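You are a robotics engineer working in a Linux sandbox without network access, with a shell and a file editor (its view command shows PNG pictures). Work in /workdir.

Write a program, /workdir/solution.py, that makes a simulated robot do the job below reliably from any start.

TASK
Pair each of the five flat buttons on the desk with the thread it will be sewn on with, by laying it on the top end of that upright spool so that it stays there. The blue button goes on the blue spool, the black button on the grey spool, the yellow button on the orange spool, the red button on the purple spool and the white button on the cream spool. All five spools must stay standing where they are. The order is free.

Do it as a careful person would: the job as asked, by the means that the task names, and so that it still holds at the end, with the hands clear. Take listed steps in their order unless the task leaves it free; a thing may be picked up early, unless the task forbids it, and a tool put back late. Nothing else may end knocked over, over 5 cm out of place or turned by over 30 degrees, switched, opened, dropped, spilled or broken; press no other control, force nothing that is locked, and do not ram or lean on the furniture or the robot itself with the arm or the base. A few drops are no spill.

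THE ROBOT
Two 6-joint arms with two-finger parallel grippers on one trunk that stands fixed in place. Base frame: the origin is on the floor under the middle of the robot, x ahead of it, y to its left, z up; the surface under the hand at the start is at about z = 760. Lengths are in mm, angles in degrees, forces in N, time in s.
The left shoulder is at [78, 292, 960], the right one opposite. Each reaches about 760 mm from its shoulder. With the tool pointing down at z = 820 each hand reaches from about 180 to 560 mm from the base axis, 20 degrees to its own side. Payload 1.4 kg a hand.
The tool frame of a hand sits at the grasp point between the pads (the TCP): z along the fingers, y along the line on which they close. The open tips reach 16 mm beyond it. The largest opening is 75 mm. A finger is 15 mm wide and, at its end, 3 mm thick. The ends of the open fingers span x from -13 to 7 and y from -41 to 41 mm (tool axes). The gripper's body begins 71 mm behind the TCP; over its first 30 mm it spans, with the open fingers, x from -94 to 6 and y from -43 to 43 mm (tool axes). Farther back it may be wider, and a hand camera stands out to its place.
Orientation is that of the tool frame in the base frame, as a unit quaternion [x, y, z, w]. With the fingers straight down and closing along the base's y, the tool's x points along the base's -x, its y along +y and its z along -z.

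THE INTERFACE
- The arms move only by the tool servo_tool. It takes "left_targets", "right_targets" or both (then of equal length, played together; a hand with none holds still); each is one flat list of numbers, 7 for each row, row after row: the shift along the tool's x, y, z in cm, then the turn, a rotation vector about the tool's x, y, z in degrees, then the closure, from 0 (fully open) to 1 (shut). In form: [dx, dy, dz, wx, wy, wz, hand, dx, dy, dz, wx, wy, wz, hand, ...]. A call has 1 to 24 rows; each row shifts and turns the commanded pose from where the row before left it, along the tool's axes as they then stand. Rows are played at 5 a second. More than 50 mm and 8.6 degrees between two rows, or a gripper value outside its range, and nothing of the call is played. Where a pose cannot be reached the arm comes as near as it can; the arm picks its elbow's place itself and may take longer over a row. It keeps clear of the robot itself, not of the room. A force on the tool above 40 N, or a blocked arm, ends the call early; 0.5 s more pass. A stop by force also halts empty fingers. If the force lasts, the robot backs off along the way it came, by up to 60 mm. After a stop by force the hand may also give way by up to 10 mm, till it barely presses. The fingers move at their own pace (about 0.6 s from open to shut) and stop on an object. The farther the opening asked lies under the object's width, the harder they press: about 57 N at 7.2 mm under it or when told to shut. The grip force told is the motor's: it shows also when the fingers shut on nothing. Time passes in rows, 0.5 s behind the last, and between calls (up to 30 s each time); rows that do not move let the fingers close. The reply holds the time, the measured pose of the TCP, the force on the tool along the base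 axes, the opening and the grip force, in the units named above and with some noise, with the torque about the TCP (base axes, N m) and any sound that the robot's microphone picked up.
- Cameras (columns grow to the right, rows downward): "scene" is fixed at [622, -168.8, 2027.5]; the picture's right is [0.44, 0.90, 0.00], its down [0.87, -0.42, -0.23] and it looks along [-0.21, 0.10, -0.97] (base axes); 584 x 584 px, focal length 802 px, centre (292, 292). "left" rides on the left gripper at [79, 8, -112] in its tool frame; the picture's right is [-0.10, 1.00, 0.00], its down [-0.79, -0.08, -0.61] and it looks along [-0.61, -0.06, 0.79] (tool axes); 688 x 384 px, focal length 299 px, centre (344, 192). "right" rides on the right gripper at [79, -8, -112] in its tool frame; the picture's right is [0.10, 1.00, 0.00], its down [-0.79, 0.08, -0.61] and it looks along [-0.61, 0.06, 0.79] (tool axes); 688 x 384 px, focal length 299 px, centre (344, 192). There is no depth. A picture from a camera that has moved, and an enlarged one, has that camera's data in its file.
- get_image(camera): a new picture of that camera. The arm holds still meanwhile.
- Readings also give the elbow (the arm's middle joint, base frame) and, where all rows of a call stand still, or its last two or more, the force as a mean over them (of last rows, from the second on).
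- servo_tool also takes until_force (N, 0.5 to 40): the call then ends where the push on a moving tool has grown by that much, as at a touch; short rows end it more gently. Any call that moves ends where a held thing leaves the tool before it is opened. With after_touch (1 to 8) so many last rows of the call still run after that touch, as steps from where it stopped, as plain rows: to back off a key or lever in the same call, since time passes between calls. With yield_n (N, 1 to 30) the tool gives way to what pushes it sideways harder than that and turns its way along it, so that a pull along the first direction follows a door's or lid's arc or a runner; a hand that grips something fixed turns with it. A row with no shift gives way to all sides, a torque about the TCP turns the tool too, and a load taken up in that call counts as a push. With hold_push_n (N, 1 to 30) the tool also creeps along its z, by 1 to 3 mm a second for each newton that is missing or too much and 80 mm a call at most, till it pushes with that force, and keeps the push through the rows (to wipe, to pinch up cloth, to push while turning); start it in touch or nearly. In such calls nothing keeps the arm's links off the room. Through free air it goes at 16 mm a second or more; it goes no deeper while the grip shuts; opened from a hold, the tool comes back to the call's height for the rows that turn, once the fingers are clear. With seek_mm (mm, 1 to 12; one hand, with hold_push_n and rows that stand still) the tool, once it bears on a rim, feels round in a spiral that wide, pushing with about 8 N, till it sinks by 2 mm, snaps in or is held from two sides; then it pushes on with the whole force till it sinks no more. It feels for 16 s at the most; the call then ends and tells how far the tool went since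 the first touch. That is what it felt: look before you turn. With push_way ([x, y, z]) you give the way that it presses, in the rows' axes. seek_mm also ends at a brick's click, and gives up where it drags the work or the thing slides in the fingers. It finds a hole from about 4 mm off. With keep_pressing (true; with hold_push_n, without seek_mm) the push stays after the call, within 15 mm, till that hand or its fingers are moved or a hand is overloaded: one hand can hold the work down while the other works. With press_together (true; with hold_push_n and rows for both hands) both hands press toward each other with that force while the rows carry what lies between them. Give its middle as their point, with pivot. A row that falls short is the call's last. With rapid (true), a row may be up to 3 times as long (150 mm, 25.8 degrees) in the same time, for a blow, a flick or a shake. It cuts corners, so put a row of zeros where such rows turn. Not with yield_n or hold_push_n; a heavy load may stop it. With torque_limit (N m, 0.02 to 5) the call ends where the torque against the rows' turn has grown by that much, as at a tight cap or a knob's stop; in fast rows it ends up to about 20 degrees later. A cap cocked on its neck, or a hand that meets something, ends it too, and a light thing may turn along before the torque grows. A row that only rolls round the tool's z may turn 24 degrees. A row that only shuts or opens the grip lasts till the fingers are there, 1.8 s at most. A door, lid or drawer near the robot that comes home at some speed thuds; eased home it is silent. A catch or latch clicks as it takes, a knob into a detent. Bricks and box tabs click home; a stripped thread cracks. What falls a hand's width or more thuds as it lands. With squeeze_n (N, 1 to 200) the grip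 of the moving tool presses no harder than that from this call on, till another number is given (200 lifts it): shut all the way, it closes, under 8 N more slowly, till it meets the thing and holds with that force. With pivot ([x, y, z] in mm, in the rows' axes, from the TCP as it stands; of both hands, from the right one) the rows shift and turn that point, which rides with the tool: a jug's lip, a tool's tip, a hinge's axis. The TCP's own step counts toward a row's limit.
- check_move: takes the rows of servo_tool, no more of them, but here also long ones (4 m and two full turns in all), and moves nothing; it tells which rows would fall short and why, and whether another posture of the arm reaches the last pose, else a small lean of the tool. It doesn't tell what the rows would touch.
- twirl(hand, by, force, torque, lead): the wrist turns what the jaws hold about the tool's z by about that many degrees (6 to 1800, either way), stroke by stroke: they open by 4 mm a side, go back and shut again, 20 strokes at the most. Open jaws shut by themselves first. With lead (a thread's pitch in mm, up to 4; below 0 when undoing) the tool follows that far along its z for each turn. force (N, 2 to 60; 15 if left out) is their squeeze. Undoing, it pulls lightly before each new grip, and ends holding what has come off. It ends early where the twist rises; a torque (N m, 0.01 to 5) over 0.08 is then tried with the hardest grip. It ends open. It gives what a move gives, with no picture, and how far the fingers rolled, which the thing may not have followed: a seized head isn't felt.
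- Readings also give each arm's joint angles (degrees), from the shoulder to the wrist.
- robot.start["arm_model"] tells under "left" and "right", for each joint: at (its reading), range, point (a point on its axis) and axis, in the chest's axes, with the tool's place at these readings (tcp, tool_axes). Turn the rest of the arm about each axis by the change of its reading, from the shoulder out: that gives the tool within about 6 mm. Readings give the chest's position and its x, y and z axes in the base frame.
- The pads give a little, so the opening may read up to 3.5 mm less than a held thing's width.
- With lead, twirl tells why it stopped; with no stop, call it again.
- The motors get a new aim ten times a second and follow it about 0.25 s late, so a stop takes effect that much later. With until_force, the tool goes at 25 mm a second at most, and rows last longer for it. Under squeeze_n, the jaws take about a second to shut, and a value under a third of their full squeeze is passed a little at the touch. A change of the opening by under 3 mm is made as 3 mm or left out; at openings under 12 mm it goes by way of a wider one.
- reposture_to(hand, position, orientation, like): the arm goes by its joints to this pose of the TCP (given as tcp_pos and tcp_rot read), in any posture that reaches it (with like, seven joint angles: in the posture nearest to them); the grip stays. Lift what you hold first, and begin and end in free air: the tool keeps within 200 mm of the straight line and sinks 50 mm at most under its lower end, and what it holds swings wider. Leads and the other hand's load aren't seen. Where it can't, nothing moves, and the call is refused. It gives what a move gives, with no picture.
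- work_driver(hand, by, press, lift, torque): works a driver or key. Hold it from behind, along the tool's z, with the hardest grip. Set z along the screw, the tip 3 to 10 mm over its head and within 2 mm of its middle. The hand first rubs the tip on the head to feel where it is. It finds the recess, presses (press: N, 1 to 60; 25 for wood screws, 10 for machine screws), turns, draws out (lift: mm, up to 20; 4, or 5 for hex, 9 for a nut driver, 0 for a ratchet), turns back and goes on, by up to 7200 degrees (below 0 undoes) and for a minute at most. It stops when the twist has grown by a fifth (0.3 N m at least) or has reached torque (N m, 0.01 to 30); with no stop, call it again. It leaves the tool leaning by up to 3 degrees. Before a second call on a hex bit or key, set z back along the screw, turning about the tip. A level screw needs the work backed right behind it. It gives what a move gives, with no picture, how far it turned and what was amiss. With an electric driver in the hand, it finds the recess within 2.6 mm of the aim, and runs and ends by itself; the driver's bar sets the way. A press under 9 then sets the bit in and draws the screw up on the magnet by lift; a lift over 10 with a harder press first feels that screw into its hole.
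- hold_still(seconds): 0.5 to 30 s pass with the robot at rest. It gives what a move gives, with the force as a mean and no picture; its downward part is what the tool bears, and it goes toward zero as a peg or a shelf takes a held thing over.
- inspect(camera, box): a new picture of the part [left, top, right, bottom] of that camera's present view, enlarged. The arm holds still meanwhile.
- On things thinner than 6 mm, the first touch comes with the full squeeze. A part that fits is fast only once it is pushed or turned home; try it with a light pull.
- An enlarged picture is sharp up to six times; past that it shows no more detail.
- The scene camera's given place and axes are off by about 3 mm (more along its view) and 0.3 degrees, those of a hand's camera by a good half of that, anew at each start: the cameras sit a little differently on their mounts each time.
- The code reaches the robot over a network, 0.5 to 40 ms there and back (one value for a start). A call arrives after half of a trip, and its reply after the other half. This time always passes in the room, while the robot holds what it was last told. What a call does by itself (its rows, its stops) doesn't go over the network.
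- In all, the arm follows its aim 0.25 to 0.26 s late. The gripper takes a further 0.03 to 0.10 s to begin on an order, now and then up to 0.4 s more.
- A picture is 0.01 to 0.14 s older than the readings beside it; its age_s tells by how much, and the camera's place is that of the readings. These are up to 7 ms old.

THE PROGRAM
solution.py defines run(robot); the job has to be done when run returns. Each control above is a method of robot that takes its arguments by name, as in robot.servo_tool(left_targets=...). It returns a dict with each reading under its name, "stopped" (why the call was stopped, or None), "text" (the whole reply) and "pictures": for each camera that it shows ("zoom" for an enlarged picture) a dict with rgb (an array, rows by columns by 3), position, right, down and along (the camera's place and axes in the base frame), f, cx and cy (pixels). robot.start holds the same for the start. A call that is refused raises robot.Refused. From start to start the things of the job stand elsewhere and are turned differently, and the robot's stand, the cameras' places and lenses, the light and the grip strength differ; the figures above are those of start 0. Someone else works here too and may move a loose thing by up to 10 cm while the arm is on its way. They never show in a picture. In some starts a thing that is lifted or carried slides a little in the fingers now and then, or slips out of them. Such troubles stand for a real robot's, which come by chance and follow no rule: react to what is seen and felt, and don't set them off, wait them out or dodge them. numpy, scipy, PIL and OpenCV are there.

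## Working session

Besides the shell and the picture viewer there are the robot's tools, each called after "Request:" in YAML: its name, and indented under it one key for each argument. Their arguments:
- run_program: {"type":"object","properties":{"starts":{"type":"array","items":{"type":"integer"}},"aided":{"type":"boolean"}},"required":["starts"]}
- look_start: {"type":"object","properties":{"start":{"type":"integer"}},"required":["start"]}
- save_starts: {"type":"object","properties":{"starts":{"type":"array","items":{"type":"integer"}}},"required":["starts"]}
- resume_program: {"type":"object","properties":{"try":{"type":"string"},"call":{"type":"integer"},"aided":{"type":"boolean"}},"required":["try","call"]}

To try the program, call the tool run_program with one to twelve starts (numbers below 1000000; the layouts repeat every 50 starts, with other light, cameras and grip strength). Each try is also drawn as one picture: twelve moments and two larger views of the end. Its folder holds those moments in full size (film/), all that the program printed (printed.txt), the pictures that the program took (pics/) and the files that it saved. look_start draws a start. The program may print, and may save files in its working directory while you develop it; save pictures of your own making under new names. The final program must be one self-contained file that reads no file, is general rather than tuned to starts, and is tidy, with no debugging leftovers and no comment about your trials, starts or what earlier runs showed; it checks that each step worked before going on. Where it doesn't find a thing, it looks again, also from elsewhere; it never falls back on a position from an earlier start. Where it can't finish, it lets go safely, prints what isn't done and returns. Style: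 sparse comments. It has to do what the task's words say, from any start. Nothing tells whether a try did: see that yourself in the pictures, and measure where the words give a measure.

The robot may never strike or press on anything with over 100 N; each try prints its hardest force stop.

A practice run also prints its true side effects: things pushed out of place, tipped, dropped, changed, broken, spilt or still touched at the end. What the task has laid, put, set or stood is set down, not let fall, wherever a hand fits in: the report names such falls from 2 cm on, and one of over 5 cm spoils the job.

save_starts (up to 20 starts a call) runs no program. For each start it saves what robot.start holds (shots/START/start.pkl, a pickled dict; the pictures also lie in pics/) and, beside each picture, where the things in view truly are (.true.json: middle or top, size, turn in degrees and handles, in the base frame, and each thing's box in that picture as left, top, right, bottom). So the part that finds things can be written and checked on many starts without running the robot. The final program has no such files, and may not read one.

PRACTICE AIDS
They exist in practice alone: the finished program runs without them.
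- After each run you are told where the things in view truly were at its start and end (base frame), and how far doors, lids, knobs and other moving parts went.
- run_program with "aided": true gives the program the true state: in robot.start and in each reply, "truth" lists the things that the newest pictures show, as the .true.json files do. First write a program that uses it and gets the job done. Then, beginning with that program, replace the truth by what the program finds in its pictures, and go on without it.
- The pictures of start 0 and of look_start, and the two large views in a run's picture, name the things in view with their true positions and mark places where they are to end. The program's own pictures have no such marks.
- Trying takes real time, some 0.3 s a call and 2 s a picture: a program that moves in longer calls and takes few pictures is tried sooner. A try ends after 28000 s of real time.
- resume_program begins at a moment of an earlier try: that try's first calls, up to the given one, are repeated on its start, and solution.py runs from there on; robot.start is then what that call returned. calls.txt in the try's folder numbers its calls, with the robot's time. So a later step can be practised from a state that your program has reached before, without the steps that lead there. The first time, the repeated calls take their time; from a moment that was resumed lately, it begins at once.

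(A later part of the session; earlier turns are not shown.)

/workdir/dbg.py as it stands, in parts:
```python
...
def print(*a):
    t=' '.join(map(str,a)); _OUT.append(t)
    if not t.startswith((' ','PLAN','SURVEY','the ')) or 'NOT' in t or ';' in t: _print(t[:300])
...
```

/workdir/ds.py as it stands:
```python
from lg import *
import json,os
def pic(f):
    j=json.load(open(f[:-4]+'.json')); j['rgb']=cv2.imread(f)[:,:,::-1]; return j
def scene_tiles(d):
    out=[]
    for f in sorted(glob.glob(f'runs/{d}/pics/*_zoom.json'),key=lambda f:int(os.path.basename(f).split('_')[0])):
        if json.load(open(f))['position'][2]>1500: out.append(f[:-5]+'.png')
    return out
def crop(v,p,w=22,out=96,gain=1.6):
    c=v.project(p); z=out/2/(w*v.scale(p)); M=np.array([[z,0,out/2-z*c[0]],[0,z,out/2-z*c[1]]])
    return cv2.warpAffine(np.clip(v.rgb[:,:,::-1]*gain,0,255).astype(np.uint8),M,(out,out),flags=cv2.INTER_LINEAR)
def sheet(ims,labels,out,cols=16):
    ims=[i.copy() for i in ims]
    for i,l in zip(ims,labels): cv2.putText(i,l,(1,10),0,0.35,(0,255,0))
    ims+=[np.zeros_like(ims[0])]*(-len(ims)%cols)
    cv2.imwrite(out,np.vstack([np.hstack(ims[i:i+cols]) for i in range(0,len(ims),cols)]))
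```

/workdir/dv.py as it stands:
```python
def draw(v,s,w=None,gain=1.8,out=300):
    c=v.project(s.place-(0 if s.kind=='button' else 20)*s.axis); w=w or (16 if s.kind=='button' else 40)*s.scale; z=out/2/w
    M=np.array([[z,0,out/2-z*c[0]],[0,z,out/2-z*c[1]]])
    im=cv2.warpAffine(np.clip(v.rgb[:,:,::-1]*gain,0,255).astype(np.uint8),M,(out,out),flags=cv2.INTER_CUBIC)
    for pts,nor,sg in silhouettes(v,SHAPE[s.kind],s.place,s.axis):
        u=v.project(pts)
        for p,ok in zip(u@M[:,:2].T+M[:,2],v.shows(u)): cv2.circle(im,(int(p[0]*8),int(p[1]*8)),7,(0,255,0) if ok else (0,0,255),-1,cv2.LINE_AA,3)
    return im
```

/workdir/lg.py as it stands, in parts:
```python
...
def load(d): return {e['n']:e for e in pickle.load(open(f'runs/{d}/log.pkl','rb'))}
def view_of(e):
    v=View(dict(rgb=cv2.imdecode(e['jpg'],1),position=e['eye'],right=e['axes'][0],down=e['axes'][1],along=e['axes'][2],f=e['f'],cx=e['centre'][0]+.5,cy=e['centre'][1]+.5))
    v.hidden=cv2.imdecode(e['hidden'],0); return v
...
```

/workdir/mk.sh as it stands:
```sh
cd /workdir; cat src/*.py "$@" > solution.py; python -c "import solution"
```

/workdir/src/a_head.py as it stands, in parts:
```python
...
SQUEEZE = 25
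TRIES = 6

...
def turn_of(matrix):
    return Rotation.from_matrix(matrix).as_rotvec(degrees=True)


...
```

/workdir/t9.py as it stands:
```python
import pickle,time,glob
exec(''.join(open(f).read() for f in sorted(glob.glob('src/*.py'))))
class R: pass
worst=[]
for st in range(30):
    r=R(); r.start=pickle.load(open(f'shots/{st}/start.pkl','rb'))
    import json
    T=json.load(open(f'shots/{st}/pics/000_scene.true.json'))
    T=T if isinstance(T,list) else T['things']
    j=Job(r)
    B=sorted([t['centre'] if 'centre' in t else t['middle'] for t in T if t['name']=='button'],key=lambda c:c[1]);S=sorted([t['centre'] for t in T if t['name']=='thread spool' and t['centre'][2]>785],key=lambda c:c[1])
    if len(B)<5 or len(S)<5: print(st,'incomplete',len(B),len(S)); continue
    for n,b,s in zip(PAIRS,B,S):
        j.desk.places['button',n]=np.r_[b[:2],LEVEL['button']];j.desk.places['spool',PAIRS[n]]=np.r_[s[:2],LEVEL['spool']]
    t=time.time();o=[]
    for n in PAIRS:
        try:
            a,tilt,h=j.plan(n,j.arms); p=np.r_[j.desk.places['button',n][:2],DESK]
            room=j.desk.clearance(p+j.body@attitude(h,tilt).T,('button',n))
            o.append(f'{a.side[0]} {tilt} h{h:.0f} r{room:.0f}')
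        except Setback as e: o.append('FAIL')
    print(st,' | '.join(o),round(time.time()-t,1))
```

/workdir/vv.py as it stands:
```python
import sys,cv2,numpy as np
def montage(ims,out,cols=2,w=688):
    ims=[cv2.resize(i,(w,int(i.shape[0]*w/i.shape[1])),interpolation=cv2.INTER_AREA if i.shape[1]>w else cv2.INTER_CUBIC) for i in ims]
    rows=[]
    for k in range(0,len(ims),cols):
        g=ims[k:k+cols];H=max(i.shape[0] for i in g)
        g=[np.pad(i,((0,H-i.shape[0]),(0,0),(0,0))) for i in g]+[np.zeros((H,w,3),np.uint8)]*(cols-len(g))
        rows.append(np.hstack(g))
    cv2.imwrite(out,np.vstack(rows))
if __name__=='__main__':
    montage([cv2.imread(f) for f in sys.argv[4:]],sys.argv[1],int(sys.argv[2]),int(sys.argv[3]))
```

```bash
cd /workdir && sed -i "s/^class R: pass/class R: Refused=KeyError/" t9.py && python t9.py; wc -l src/*.py
```

```text
0 r 12 h-3 r37 | r 12 h9 r26 | r 18 h16 r48 | l 18 h-16 r41 | l 12 h-14 r44 0.4
1 r 36 h3 r12 | r 12 h12 r89 | r 30 h16 r45 | l 18 h-22 r94 | l 12 h-3 r53 1.8
2 r 24 h1 r14 | r 12 h31 r16 | l 18 h-41 r15 | l 12 h-14 r48 | l 12 h-0 r75 0.8
3 r 18 h-5 r51 | r 18 h5 r16 | r 30 h11 r22 | l 18 h-23 r37 | l 18 h-18 r17 1.3
4 r 42 h-8 r14 | r 18 h23 r14 | r 18 h36 r17 | l 12 h-33 r17 | l 30 h-27 r13 1.3
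5 r 12 h4 r16 | r 12 h53 r14 | r 12 h24 r14 | l 12 h-22 r71 | l 12 h-12 r71 0.3
6 r 12 h-6 r46 | r 30 h-8 r16 | r 12 h13 r29 | l 42 h-24 r15 | l 24 h5 r14 1.2
7 r 12 h11 r71 | r 18 h16 r46 | l 24 h-25 r24 | l 18 h-12 r27 | l 12 h2 r32 1.0
8 r 18 h0 r65 | r 18 h11 r47 | r 30 h16 r49 | l 30 h7 r15 | l 24 h-14 r15 2.1
9 r 12 h2 r72 | r 12 h14 r37 | r 18 h14 r32 | l 12 h-22 r33 | l 12 h-12 r82 0.3
10 r 12 h2 r15 | r 12 h-6 r17 | r 30 h18 r26 | l 12 h-21 r42 | l 12 h-14 r42 1.1
11 r 12 h4 r88 | r 12 h14 r41 | r 12 h22 r54 | l 12 h-24 r32 | l 18 h-11 r16 0.3
12 r 12 h9 r17 | r 12 h40 r14 | l 12 h-28 r30 | l 12 h-20 r56 | l 12 h-2 r74 0.3
13 r 12 h0 r27 | r 12 h7 r32 | l 36 h-47 r16 | l 18 h-23 r53 | l 12 h-16 r29 1.1
14 r 12 h-1 r84 | r 24 h2 r16 | r 18 h19 r42 | l 24 h-9 r14 | l 12 h-6 r47 0.5
15 r 12 h-5 r58 | r 12 h6 r34 | r 30 h-15 r16 | l 18 h-28 r107 | l 12 h-15 r18 0.8
16 r 12 h1 r16 | r 18 h19 r46 | l 30 h-25 r39 | l 24 h-3 r17 | l 42 h28 r14 2.0
17 r 12 h-4 r89 | r 12 h6 r39 | r 18 h18 r90 | l 24 h-21 r45 | l 30 h-11 r17 0.8
18 r 12 h-0 r89 | r 12 h13 r44 | r 12 h34 r19 | l 12 h-24 r47 | l 24 h-2 r15 0.4
19 r 12 h-4 r42 | r 18 h7 r13 | r 24 h12 r18 | l 18 h-19 r51 | l 24 h-8 r89 1.0
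20 r 18 h14 r13 | r 6 h72 r14 | l 18 h-35 r92 | l 12 h-14 r34 | l 12 h-4 r68 1.0
21 r 12 h2 r17 | r 12 h14 r73 | r 24 h15 r44 | l 18 h-15 r22 | l 12 h-7 r30 0.5
22 r 12 h12 r38 | r 12 h28 r18 | r 12 h28 r60 | l 12 h-18 r45 | l 12 h-7 r35 0.2
23 r 18 h15 r14 | r 12 h15 r45 | l 36 h-26 r55 | l 18 h-11 r72 | l 24 h1 r12 1.5
24 r 12 h-5 r52 | r 12 h8 r47 | r 12 h21 r14 | l 30 h-20 r19 | l 18 h-9 r59 1.0
25 r 12 h-6 r38 | r 12 h5 r40 | r 12 h14 r65 | l 24 h-12 r14 | l 12 h-18 r41 0.8
26 r 12 h1 r61 | r 12 h9 r45 | r 36 h16 r54 | l 12 h-21 r72 | l 18 h-1 r17 1.3
27 r 12 h-3 r75 | r 18 h11 r18 | l 42 h-30 r15 | l 12 h-22 r49 | l 12 h-7 r38 1.1
28 r 12 h1 r66 | r 12 h13 r35 | r 24 h19 r33 | l 12 h-18 r66 | l 12 h-4 r54 0.8
29 r 12 h1 r40 | r 12 h10 r45 | r 18 h20 r79 | l 12 h-24 r79 | l 42 h0 r10 1.3
  101 src/a_head.py
  247 src/b_vision.py
   68 src/c_find.py
  226 src/d_arm.py
  122 src/e_map.py
  340 src/f_job.py
 1104 total
```

```bash
cd /workdir && sed -i 's/^TRIES = 6/TRIES = 3/' src/a_head.py && sh mk.sh dbg.py
```

```text
(no output)
```

Request:
run_program:
  starts: [0,1,4,16]
  aided: true

```text
start 0: the program ran to its end; ended at 251 s after 296 calls; force stops 0; side effects: none; picture: runs/011_start0/film.png
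truly, at the start (base frame, mm): button middle [438.0, -331.0, 762.0], turned -103.0 degrees; thread spool middle [536.0, -268.0, 789.0], turned -69.0 degrees; button middle [446.0, -191.0, 762.0], turned -121.0 degrees; thread spool middle [539.0, -191.0, 789.0], turned -43.0 degrees; button middle [402.0, -128.0, 762.0], turned -85.0 degrees; thread spool middle [508.0, -37.0, 789.0], turned -31.0 degrees; button middle [450.0, 100.0, 762.0], turned -90.0 degrees; thread spool middle [552.0, 100.0, 789.0], turned -23.0 degrees; button middle [361.0, 167.0, 762.0], turned -175.0 degrees; thread spool middle [472.0, 226.0, 789.0], turned -86.0 degrees; sewing thread middle [685.0, -318.0, 760.0]
truly, at the end (base frame, mm): button middle [536.0, -268.0, 820.0], turned -98.0 degrees; thread spool middle [536.0, -268.0, 789.0], turned -69.0 degrees; button middle [536.0, -192.0, 820.0], turned -121.0 degrees; thread spool middle [539.0, -191.0, 789.0], turned -43.0 degrees; button middle [509.0, -36.0, 820.0], turned -82.0 degrees; thread spool middle [508.0, -37.0, 789.0], turned -31.0 degrees; button middle [553.0, 101.0, 820.0], turned -87.0 degrees; thread spool middle [552.0, 100.0, 789.0], turned -23.0 degrees; button middle [472.0, 226.0, 820.0], turned -167.0 degrees; thread spool middle [472.0, 226.0, 789.0], turned -86.0 degrees
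end real 397 t 244.6

start 1: the program ran to its end; ended at 315 s after 344 calls; force stops 0; side effects: none; picture: runs/011_start1/film.png
truly, at the start (base frame, mm): button middle [517.0, -255.0, 762.0], turned 149.0 degrees; thread spool middle [557.0, -251.0, 789.0], turned -154.0 degrees; button middle [368.0, -188.0, 762.0], turned -144.0 degrees; thread spool middle [540.0, -162.0, 789.0], turned 139.0 degrees; button middle [463.0, -99.0, 762.0], turned -77.0 degrees; thread spool middle [584.0, -59.0, 789.0], turned -128.0 degrees; button middle [355.0, 83.0, 762.0], turned 163.0 degrees; thread spool middle [535.0, 97.0, 789.0], turned 34.0 degrees; button middle [429.0, 266.0, 762.0], turned 146.0 degrees; thread spool middle [553.0, 192.0, 789.0], turned 88.0 degrees
truly, at the end (base frame, mm): button middle [557.0, -251.0, 820.0], turned 149.0 degrees; thread spool middle [557.0, -251.0, 789.0], turned -154.0 degrees; button middle [541.0, -161.0, 820.0], turned -147.0 degrees; thread spool middle [540.0, -162.0, 789.0], turned 139.0 degrees; button middle [586.0, -59.0, 820.0], turned -84.0 degrees; thread spool middle [584.0, -59.0, 789.0], turned -128.0 degrees; button middle [536.0, 97.0, 820.0], turned 170.0 degrees; thread spool middle [535.0, 97.0, 789.0], turned 34.0 degrees; button middle [553.0, 192.0, 820.0], turned 167.0 degrees; thread spool middle [553.0, 192.0, 789.0], turned 88.0 degrees
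yellow button: the yellow button is not where it was
the cream spool is not where it was; coming in again
end real 487 t 310.0

start 4: the program ran to its end; ended at 246 s after 274 calls; force stops 0; side effects: none; picture: runs/011_start4/film.png
truly, at the start (base frame, mm): button middle [444.0, -210.0, 762.0], turned 53.0 degrees; thread spool middle [479.0, -231.0, 789.0], turned 152.0 degrees; button middle [410.0, -140.0, 762.0], turned -18.0 degrees; thread spool middle [468.0, -107.0, 789.0], turned -29.0 degrees; button middle [415.0, -67.0, 762.0], turned -154.0 degrees; thread spool middle [499.0, -37.0, 789.0], turned -173.0 degrees; button middle [402.0, 118.0, 762.0], turned -76.0 degrees; thread spool middle [475.0, 148.0, 789.0], turned -128.0 degrees; button middle [433.0, 271.0, 762.0], turned 98.0 degrees; thread spool middle [466.0, 226.0, 789.0], turned -22.0 degrees; wrist strap middle [626.0, -430.0, 762.0]
truly, at the end (base frame, mm): button middle [479.0, -231.0, 820.0], turned 67.0 degrees; thread spool middle [479.0, -231.0, 789.0], turned 152.0 degrees; button middle [467.0, -107.0, 820.0], turned -25.0 degrees; thread spool middle [468.0, -107.0, 789.0], turned -29.0 degrees; button middle [500.0, -38.0, 820.0], turned -171.0 degrees; thread spool middle [499.0, -37.0, 789.0], turned -173.0 degrees; button middle [476.0, 149.0, 820.0], turned -56.0 degrees; thread spool middle [475.0, 148.0, 789.0], turned -128.0 degrees; button middle [468.0, 224.0, 820.0], turned 121.0 degrees; thread spool middle [466.0, 226.0, 789.0], turned -22.0 degrees
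end real 372 t 239.1

start 16: the program ran to its end; ended at 244 s after 271 calls; force stops 0; side effects: none; picture: runs/011_start16/film.png
truly, at the start (base frame, mm): button middle [471.0, -196.0, 762.0], turned -125.0 degrees; thread spool middle [550.0, -217.0, 789.0], turned -1.0 degrees; button middle [397.0, -89.0, 762.0], turned -148.0 degrees; thread spool middle [530.0, -87.0, 789.0], turned -123.0 degrees; button middle [450.0, -50.0, 762.0], turned -90.0 degrees; thread spool middle [584.0, 50.0, 789.0], turned -132.0 degrees; button middle [455.0, 165.0, 762.0], turned 40.0 degrees; thread spool middle [517.0, 176.0, 789.0], turned 71.0 degrees; button middle [494.0, 254.0, 762.0], turned 67.0 degrees; thread spool middle [520.0, 284.0, 789.0], turned 99.0 degrees
truly, at the end (base frame, mm): button middle [549.0, -217.0, 820.0], turned -121.0 degrees; thread spool middle [550.0, -217.0, 789.0], turned -1.0 degrees; button middle [531.0, -87.0, 820.0], turned -151.0 degrees; thread spool middle [530.0, -87.0, 789.0], turned -123.0 degrees; button middle [587.0, 50.0, 820.0], turned -80.0 degrees; thread spool middle [584.0, 50.0, 789.0], turned -132.0 degrees; button middle [516.0, 177.0, 820.0], turned 42.0 degrees; thread spool middle [517.0, 176.0, 789.0], turned 71.0 degrees; button middle [522.0, 282.0, 820.0], turned 37.0 degrees; thread spool middle [520.0, 284.0, 789.0], turned 99.0 degrees
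end real 396 t 238.0
```

```bash
cd /workdir && grep -h "CALIB" runs/011_*/log.txt; grep -h "gap 0" -B1 -A1 runs/011_*/log.txt | grep -v "^--" | cut -c1-120 | paste - - - | sed 's/  */ /g' | cut -c1-200; grep -n "LOOKFAIL" runs/011_*/log.txt | cut -c1-200
```

```text
  #1 CALIB right True [-3.5 -0.3 -0.4]
  #65 CALIB left True [ 1.3  0.8 -2. ]
  #1 CALIB right True [-0.3 -0.4  5. ]
  #56 CALIB left True [ 1.6  2.3 -2.3]
  #1 CALIB right True [-1.7  0.8  3. ]
  #41 CALIB left True [-1.1  1.2  2.3]
  #1 CALIB right True [-0.4 -0.8  0.2]
  #62 CALIB left True [ 0.9 -1.4  0.5]
 target in tool [ 1.7 -0.1 15.9] tip z 0.7	 gap 0 -> 20.6 force 21.8 	 #8 HELD [ 2.2 0.1 15.1] axis[-11.4 -0.3 -56.1] fit[ 1.6 0.2 16. ] [-10.9 -1.1] open 20.6 sup0.88 m0.50
 target in tool [ 1.9 -0.9 16.6] tip z 1.5	 gap 0 -> 20.6 force 21.5 	 #29 HELD [ 2.1 0.1 16.7] axis[-12.2 0.1 -56. ] fit[ 2. 0.2 16.8] [-12.6 -0.3] open 20.6 sup0.89 m0.41
 target in tool [ 3.2 0. 15.7] tip z 0.6	 gap 0 -> 20.6 force 20.8 	 #55 HELD [ 6.1 0. 14.9] axis[-18.6 0.3 -54.2] fit[ 6.1 0. 14.9] [-18.6 0.2] open 20.6 sup0.97 m0.66
 target in tool [ 4.4 -0.1 15.7] tip z 0.7	 gap 0 -> 20.6 force 22.1 	 #74 HELD [ 5.6 0. 14.3] axis[-23.5 -0.3 -52.2] fit[ 4.6 -0.1 16.1] [-23.4 -0.3] open 20.6 sup0.95 m0.53
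 target in tool [-0.1 -0.1 14.7] tip z -0.8	 gap 0 -> 20.6 force 21.8 	 #96 HELD [-0.5 -0. 15.7] axis[-11.3 -0.1 -56.2] fit[-0.3 0. 15.3] [-10.8 -0. ] open 20.6 sup0.88 m0.60
 target in tool [ 6.2 0.2 14.4] tip z 0.6	 gap 0 -> 20.5 force 21.5 	 #16 HELD [ 7.2 0. 13.2] axis[-34.7 0.3 -45.6] fit[ 7.2 0. 13.3] [-35.3 0.4] open 20.5 sup0.95 m0.49
 target in tool [ 1.3 0.1 15.5] tip z 0.2	 gap 0 -> 20.5 force 21.1 	 #33 HELD [ 2. -0.1 15.2] axis[-11.9 -0. -56.1] fit[ 3.5 -0.3 12.7] [-11.9 -0.2] open 20.5 sup0.78 m0.36
 target in tool [ 3. -0.5 16.4] tip z 1.2	 gap 0 -> 20.5 force 21.3 	 #66 HELD [ 4.1 -0.1 15.3] axis[-18. 0. -54.4] fit[ 3.6 -0.1 16.2] [-18.5 0.2] open 20.5 sup0.97 m0.49
 target in tool [ 1.3 -0.6 15.1] tip z -0.1	 gap 0 -> 20.5 force 21.2 	 #82 HELD [ 1.1 0. 15.7] axis[-11.7 0.2 -56.1] fit[ 1. 0. 15.8] [-10.9 0.4] open 20.5 sup0.89 m0.55
 target in tool [ 4.2 0.5 15.6] tip z 0.5	 gap 0 -> 20.8 force 21.7 	 #117 HELD [ 5.5 -0.1 14.1] axis[-29.6 -0.1 -49. ] fit[ 4.9 -0.1 15. ] [-30.3 -1. ] open 20.8 sup0.98 m0.48
 target in tool [ 2.7 -0.8 15.2] tip z 0.2	 gap 0 -> 20.5 force 22.0 	 #9 HELD [ 2.6 0. 15.5] axis[-11.5 -0.1 -56.1] fit[ 2.6 0. 15.5] [-11. -0.4] open 20.5 sup0.89 m0.53
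 target in tool [ 2.8 0.1 16.5] tip z 1.2	 gap 0 -> 20.8 force 22.6 	 #29 HELD [ 4.1 -0. 15.4] axis[-17.8 0. -54.5] fit[ 3.3 0. 16.8] [-18. -0.1] open 20.8 sup0.92 m0.41
 target in tool [ 4.1 0. 15.3] tip z 0.1	 gap 0 -> 20.8 force 22.9 	 #48 HELD [ 7.2 0.2 13.4] axis[-29.7 -0.4 -49. ] fit[ 6.7 0.2 14.1] [-30.3 -0.7] open 20.8 sup0.94 m0.55
 target in tool [ 5.6 0.9 15.3] tip z 1.0	 gap 0 -> 20.5 force 20.7 	 #68 HELD [ 6.4 0. 14.2] axis[-24.2 -0.2 -51.9] fit[ 5.9 -0. 15.1] [-24.7 -0.2] open 20.5 sup0.98 m0.54
 target in tool [ 4.3 1.1 15.8] tip z 0.5	 gap 0 -> 20.8 force 21.8 	 #84 HELD [ 6.7 0.1 13.4] axis[-39.5 -0.5 -41.5] fit[ 6.7 0.1 13.4] [-40.5 -0.7] open 20.8 sup0.86 m0.53
 target in tool [ 5.4 1.8 15.5] tip z 1.0	 gap 0 -> 20.9 force 22.4 	 #10 HELD [ 6.9 0.1 13.4] axis[-40.4 0.2 -40.7] fit[ 8.1 -0.1 11.3] [-42.7 0.2] open 20.9 sup0.91 m0.44
 target in tool [ 4.2 0.4 16.1] tip z 1.2	 gap 0 -> 20.6 force 22.6 	 #35 HELD [ 6. -0. 14.4] axis[-17.3 -0.3 -54.6] fit[ 6. -0. 14.4] [-15.8 -0.6] open 20.6 sup0.83 m0.40
 target in tool [ 2. 0.5 15.4] tip z 0.3	 gap 0 -> 20.6 force 22.4 	 #52 HELD [ 2.3 0.1 15.3] axis[-12.2 0. -56. ] fit[ 2.3 0.1 15.3] [-12.3 -0.7] open 20.6 sup0.95 m0.60
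 target in tool [ 2.2 0.1 15.2] tip z 0.1	 gap 0 -> 20.6 force 22.4 	 #69 HELD [ 2.6 0.1 14.8] axis[-11.8 0.3 -56.1] fit[ 2.6 0.1 14.8] [-11.4 0.3] open 20.6 sup0.91 m0.53
 target in tool [ 4.3 0.1 14.7] tip z -0.3	 gap 0 -> 20.6 force 21.2 	 #85 HELD [ 4.1 0.2 14.3] axis[-29.4 -0.4 -49.2] fit[ 4.3 0.2 14. ] [-30.3 -0.7] open 20.6 sup0.86 m0.46
runs/011_start0/log.txt:114:   #23 LOOKFAIL ('button', 'white') button [ 596.1 -192.9  782.1] lean[1.8 0.7] sup[42] vis[100] m0.32 col[-25   8  15]
runs/011_start1/log.txt:117:   #22 LOOKFAIL ('spool', 'blue') spool [ 561.  -246.1  818.4] lean[-0.   0.3] sup[100  83  94  81] vis[100 100 100 100] m0.54 col[-95 -27 -83]
runs/011_start1/log.txt:193:   #36 LOOKFAIL ('button', 'yellow') button [ 681.8 -293.2  804.9] lean[-0.8 -0. ] sup[48] vis[100] m0.24 col[-38  10  80]
runs/011_start1/log.txt:273:   #53 LOOKFAIL ('button', 'yellow') button [467.6 -82.3 765.3] lean[ 0.  -0.2] sup[0] vis[100] m0.05 col[-38   1   0]
runs/011_start1/log.txt:281:   #55 LOOKFAIL ('button', 'yellow') button [411.2 -66.9 758.3] lean[ 0.  -0.1] sup[7] vis[79] m0.07 col[-2  0  0]
runs/011_start1/log.txt:310:   #59 LOOKFAIL ('button', 'black') button [545.8 195.8 820.7] lean[ 0.4 -2.6] sup[70] vis[100] m0.33 col[ 7 -2 -4]
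runs/011_start1/log.txt:457:   #93 LOOKFAIL ('spool', 'cream') spool [550.3 199.6 832.1] lean[0.3 0.9] sup[ 0  0 61 80] vis[ 0  0 67 31] m0.11
runs/011_start1/log.txt:518:   #109 LOOKFAIL ('button', 'white') button [ 656.  -279.3  785.5] lean[ 1.  -1.2] sup[42] vis[100] m0.34 col[-125   32   57]
runs/011_start1/log.txt:531:   #112 LOOKFAIL ('button', 'black') button [ 513.8 -151.8  775.2] lean[-0.4  0. ] sup[46] vis[100] m0.26 col[-129   -3   -8]
runs/011_start16/log.txt:425:   #90 LOOKFAIL ('spool', 'cream') spool [516.4 282.6 818.3] lean[-0.1  0.2] sup[100  45  81  71] vis[100 100 100 100] m0.39 col[-43   3   6]
runs/011_start16/log.txt:432:   #92 LOOKFAIL ('spool', 'cream') spool [517.6 284.2 818.3] lean[-0.   0.2] sup[100  41  85  81] vis[100 100 100 100] m0.39 col[-47   2   6]
```

```bash
cd /workdir && grep -B16 -A3 "not where it was" runs/011_start1/log.txt | grep -v dshift | cut -c1-190
```

```text
  step to [467.6 -93.8 829.9] miss[-0.7 -0.5  0.5] rot[-0.2 -0.1  0.1] F[-0.7, 0.3, 1.9]
   #52 ok  yellow button [466.9 -94.6 762.5] lean[-0.1  0.1] sup[100] vis[100] m0.71 col[ 46  15 109] mv[-0.2 -0.2]
   target in tool [37.3  0.1 74.5] tip z 68.0
  HOME yellow h=68 None miss[-0.6 -0.1  0. ]
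  step to [467.4 -94.  796.9] miss[-0.   0.3  0. ] rot[-0.2 -0.1  0. ] F[-0.1, 0.8, 2.0]
   #53 LOOKFAIL ('button', 'yellow') button [467.6 -82.3 765.3] lean[ 0.  -0.2] sup[0] vis[100] m0.05 col[-38   1   0]
    seen ----- button [ 532.7 -231.7  775.2] lean[-1.3 -1. ] sup[90] vis[64] m0.35 col[-134  -30  -78]
   #54 ok  orange spool [588.2 -55.  818.1] lean[-0.3  0.6] sup[ 95 100 100  75] vis[100 100 100 100] m0.60 col[12 40 43] mv[-0.1  0.1]
   #54 ok  purple spool [541.  102.1 818. ] lean[-0.3  0.2] sup[58 83 90 53] vis[100 100 100 100] m0.56 col[-31  14 -60] mv[0.1 0. ]
   #54 ok  black button [ 543.8 -157.2  819.5] lean[ 0.7 -0.5] sup[98] vis[100] m0.70 col[-47  -6  -3] mv[-0.3  0.1]
   #54 ok  blue button [ 573.  -253.1  817.3] lean[-1.1 -2.4] sup[93] vis[92] m0.63 col[ 17 -61 -72] mv[ 0.3 -0.2]
   #54 OUT yellow button [419.1 -68.8 761.7] lean[0.1 0. ] sup[100] vis[100] m0.73 col[ 48  15 142] mv[0. 0.]
   #55 LOOKFAIL ('button', 'yellow') button [411.2 -66.9 758.3] lean[ 0.  -0.1] sup[7] vis[79] m0.07 col[-2  0  0]
yellow button: the yellow button is not where it was
  step to [465.8 -94.2 861.9] miss[-2.2 -0.8 -5.8] rot[-0.1  0.3  0.1] F[0.4, 0.3, -2.8]
  travel right to [ 382.9 -135.9  910. ] miss[ 2.4  0.7 -1.7] t=135.5
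  travel right to [ 225 -500  960] miss[ 0.6  1.8 -1.2] t=138.8
--
   target in tool [-2.  -0.6 20.9] tip z 61.1
  step to [558.7 197.5 827. ] miss[0.5 0.2 2.3] rot[ 0.  -0.1  0.2] F[-6.0, 2.8, -0.5]
   #91 ok  cream spool [558.7 197.8 817.9] lean[-0.1 -0.2] sup[100 100  70  52] vis[58 50 82 65] m0.24 col[-28   1   7] mv[-0.1  0.1]
   target in tool [ 4.6  0.1 28. ] tip z 69.3
  HOME cream h=9 None miss[ 0.7 -0.1  2.2]
  step to [558.7 197.6 825.7] miss[ 0.7 -0.2  0.4] rot[ 0.1 -0.3  0. ] F[1.8, -0.4, 1.0]
  step to [558.7 197.6 822.5] miss[-0.9  1.3 -0.6] rot[0.  0.2 0.1] F[-10.3, 1.2, 0.3]
  step to [558.7 197.6 819. ] miss[-0.5 -0.4  2.7] rot[ 0.   0.1 -0. ] F[-3.0, 0.2, 0.7]
  step to [558.7 197.6 819. ] miss[0.8 1.2 1.5] rot[ 0.  -0.1  0.1] F[-6.5, 0.4, 1.3]
  step to [558.7 197.6 819. ] miss[ 0.2 -0.7  0.2] rot[ 0.  -0.3 -0. ] F[9.2, -2.0, 0.9]
   #92 HELD [ 1.4  0.  15. ] axis[-10.5   0.2 -56.3] fit[ 1.1 -0.  15.5] [-9.6  0.4] open 20.5 sup0.89 m0.64
   #93 LOOKFAIL ('spool', 'cream') spool [550.3 199.6 832.1] lean[0.3 0.9] sup[ 0  0 61 80] vis[ 0  0 67 31] m0.11
    seen ----- button [536.7 111.5 774.3] lean[-0.1 -0.5] sup[76] vis[53] m0.19 col[-159   14  -49]
   #94 ok  red button [541.6 100.7 819.8] lean[0.8 1.7] sup[100] vis[100] m0.59 col[ 24 135  -8] mv[ 0.1 -0.1]
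the cream spool is not where it was; coming in again
  step to [554.6 198.4 861.9] miss[-0.4  0.  -0.1] rot[ 0.  -0.2 -0.1] F[-8.5, 2.7, -2.4]
  travel left to [469.3 208.5 869.9] miss[ 0.8  2.7 -2.5] t=222.5
   #95 ok  red button [542.8  98.1 817.9] lean[1.2 2.7] sup[98] vis[100] m0.64 col[ 27 124  -8] mv[-0.  -0.1]
```

```bash
cd /workdir && python lg.py 011_start1 54 55 59 93 22 91
```

```text
(no output)
```

View /workdir/v/a.png

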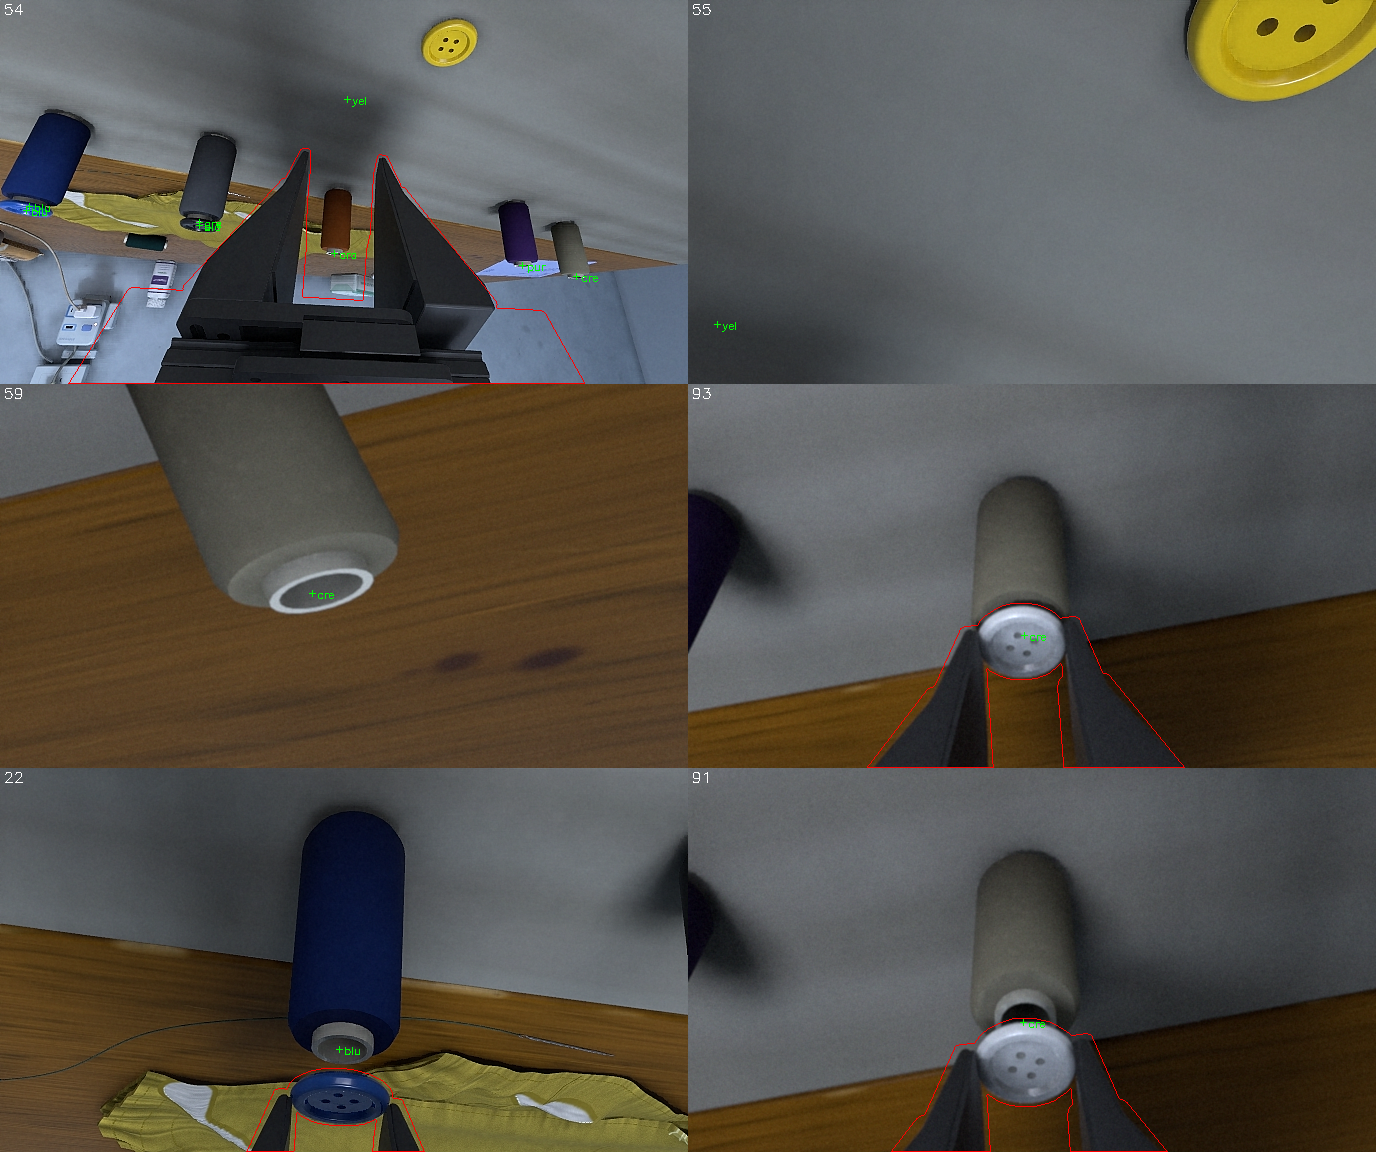

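```bash
cd /workdir && cat > t18.py <<'E'
from ds import *
ims=[]
for d,ns in (('011_start16',(47,48,49)),('011_start0',(54,55,56)),('011_start1',(15,16,17)),('011_start16',(83,84,85))):
    L=load(d)
    for n in ns:
        e=L[n]; v=view_of(e); c=e['tcp']+e['rot']@np.array([3,0,13.]); ims.append(crop(v,c,22,500,2.4)[100:400])
        print(n,e['tcp'],turn_of(e['rot']))
montage(ims,'v/a.png',3,500)
E
python t18.py; grep -B12 "#48 HELD" runs/011_start16/log.txt | cut -c1-150; grep "#\(49\|5[0-9]\) HELD" runs/011_start16/log.txt
```

```text
47 [442.84 -48.58 777.08] [ 32.77 146.68  -8.88]
48 [445.4  -50.67 777.69] [ 32.51 146.12  -9.42]
49 [444.45 -49.59 875.05] [ 32.64 146.69  -9.19]
54 [ 403.35 -135.35  777.75] [-21.49 160.64   3.56]
55 [ 406.8  -133.54  778.27] [-21.19 159.82   4.16]
56 [ 407.11 -133.63  879.14] [-21.46 159.88   4.  ]
15 [ 518.05 -252.23  776.38] [ -4.31 143.66   1.61]
16 [ 519.11 -251.23  777.56] [ -4.38 143.01   1.68]
17 [ 519.63 -250.32  876.47] [ -4.54 143.18   1.76]
83 [484.95 252.42 776.15] [-34.24 134.52  13.05]
84 [486.89 251.38 776.68] [-34.56 133.44  13.03]
85 [486.83 251.7  874.92] [-34.56 133.73  12.95]
   #46 ok  yellow button [446.6 -49.4 763.1] lean[-0.9 -0.8] sup[100] vis[100] m0.65 col[ 43  17 130] mv[0.1 0.1]
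   #46 dshift[-0.6 -0.8 -0.4] dtw[-0.1 -0.2  0. ] shift[-1.9  9.4 -7.7] sd[1.1 1.  0.8 0.5 0.6 0.7]
   target in tool [ 9.2 -0.1 24.5] tip z 10.7
  HOME yellow h=10 None miss[-0.   0.2  0.7]
  step to [447.2 -50.8 764.9] miss[-1.   1.  -0.5] rot[0.2 0.1 0.2] F[-2.9, 1.7, 1.7]
  step to [447.2 -50.8 761.9] miss[ 0.1 -0.3  1.5] rot[-0.2 -0.3  0.2] F[0.7, -1.8, 2.4]
  step to [447.2 -50.8 759.4] miss[0.5 0.4 2.6] rot[-0.  -0.2  0.1] F[-1.5, 1.7, 2.4]
  step to [447.2 -50.8 756.9] miss[ 0.1 -0.1  5. ] rot[-0.  -0.2  0.1] F[-0.8, -0.7, 3.8]
   #47 ok  yellow button [445.3 -49.6 762.7] lean[-0.5 -1.3] sup[96] vis[100] m0.57 col[ 44  17 129] mv[-0.2  0.2]
   #47 dshift[ 0.3 -0.2  0.1] dtw[-0.  -0.1  0. ] shift[-1.7  9.2 -7.6] sd[1.1 1.  0.7 0.6 0.7 0.7]
   target in tool [ 4.1  0.  15.3] tip z 0.1
  gap 0 -> 20.8 force 22.9 
   #48 HELD [ 7.2  0.2 13.4] axis[-29.7  -0.4 -49. ] fit[ 6.7  0.2 14.1] [-30.3  -0.7] open 20.8 sup0.94 m0.55
   #49 HELD [ 7.3  0.1 13.6] axis[-28.7  -0.3 -49.6] fit[ 6.2 -0.  15.6] [-26.6   0.2] open 20.8 sup0.81 m0.54
   #51 HELD [ 7.   0.2 13.7] axis[-28.8  -0.3 -49.5] fit[ 6.9  0.2 13.9] [-29.1  -0.2] open 20.8 sup0.91 m0.55
   #53 HELD [ 7.2 -0.  13.8] axis[-27.8   0.3 -50.1] fit[ 4.7 -0.3 18.2] [-25.5   1.4] open 20.8 sup0.77 m0.46
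   #59 HELD [ 7.  -0.  13.9] axis[-27.2   0.6 -50.4] fit[ 4.9 -0.3 17.5] [-26.2   1.5] open 20.8 sup0.80 m0.53
```

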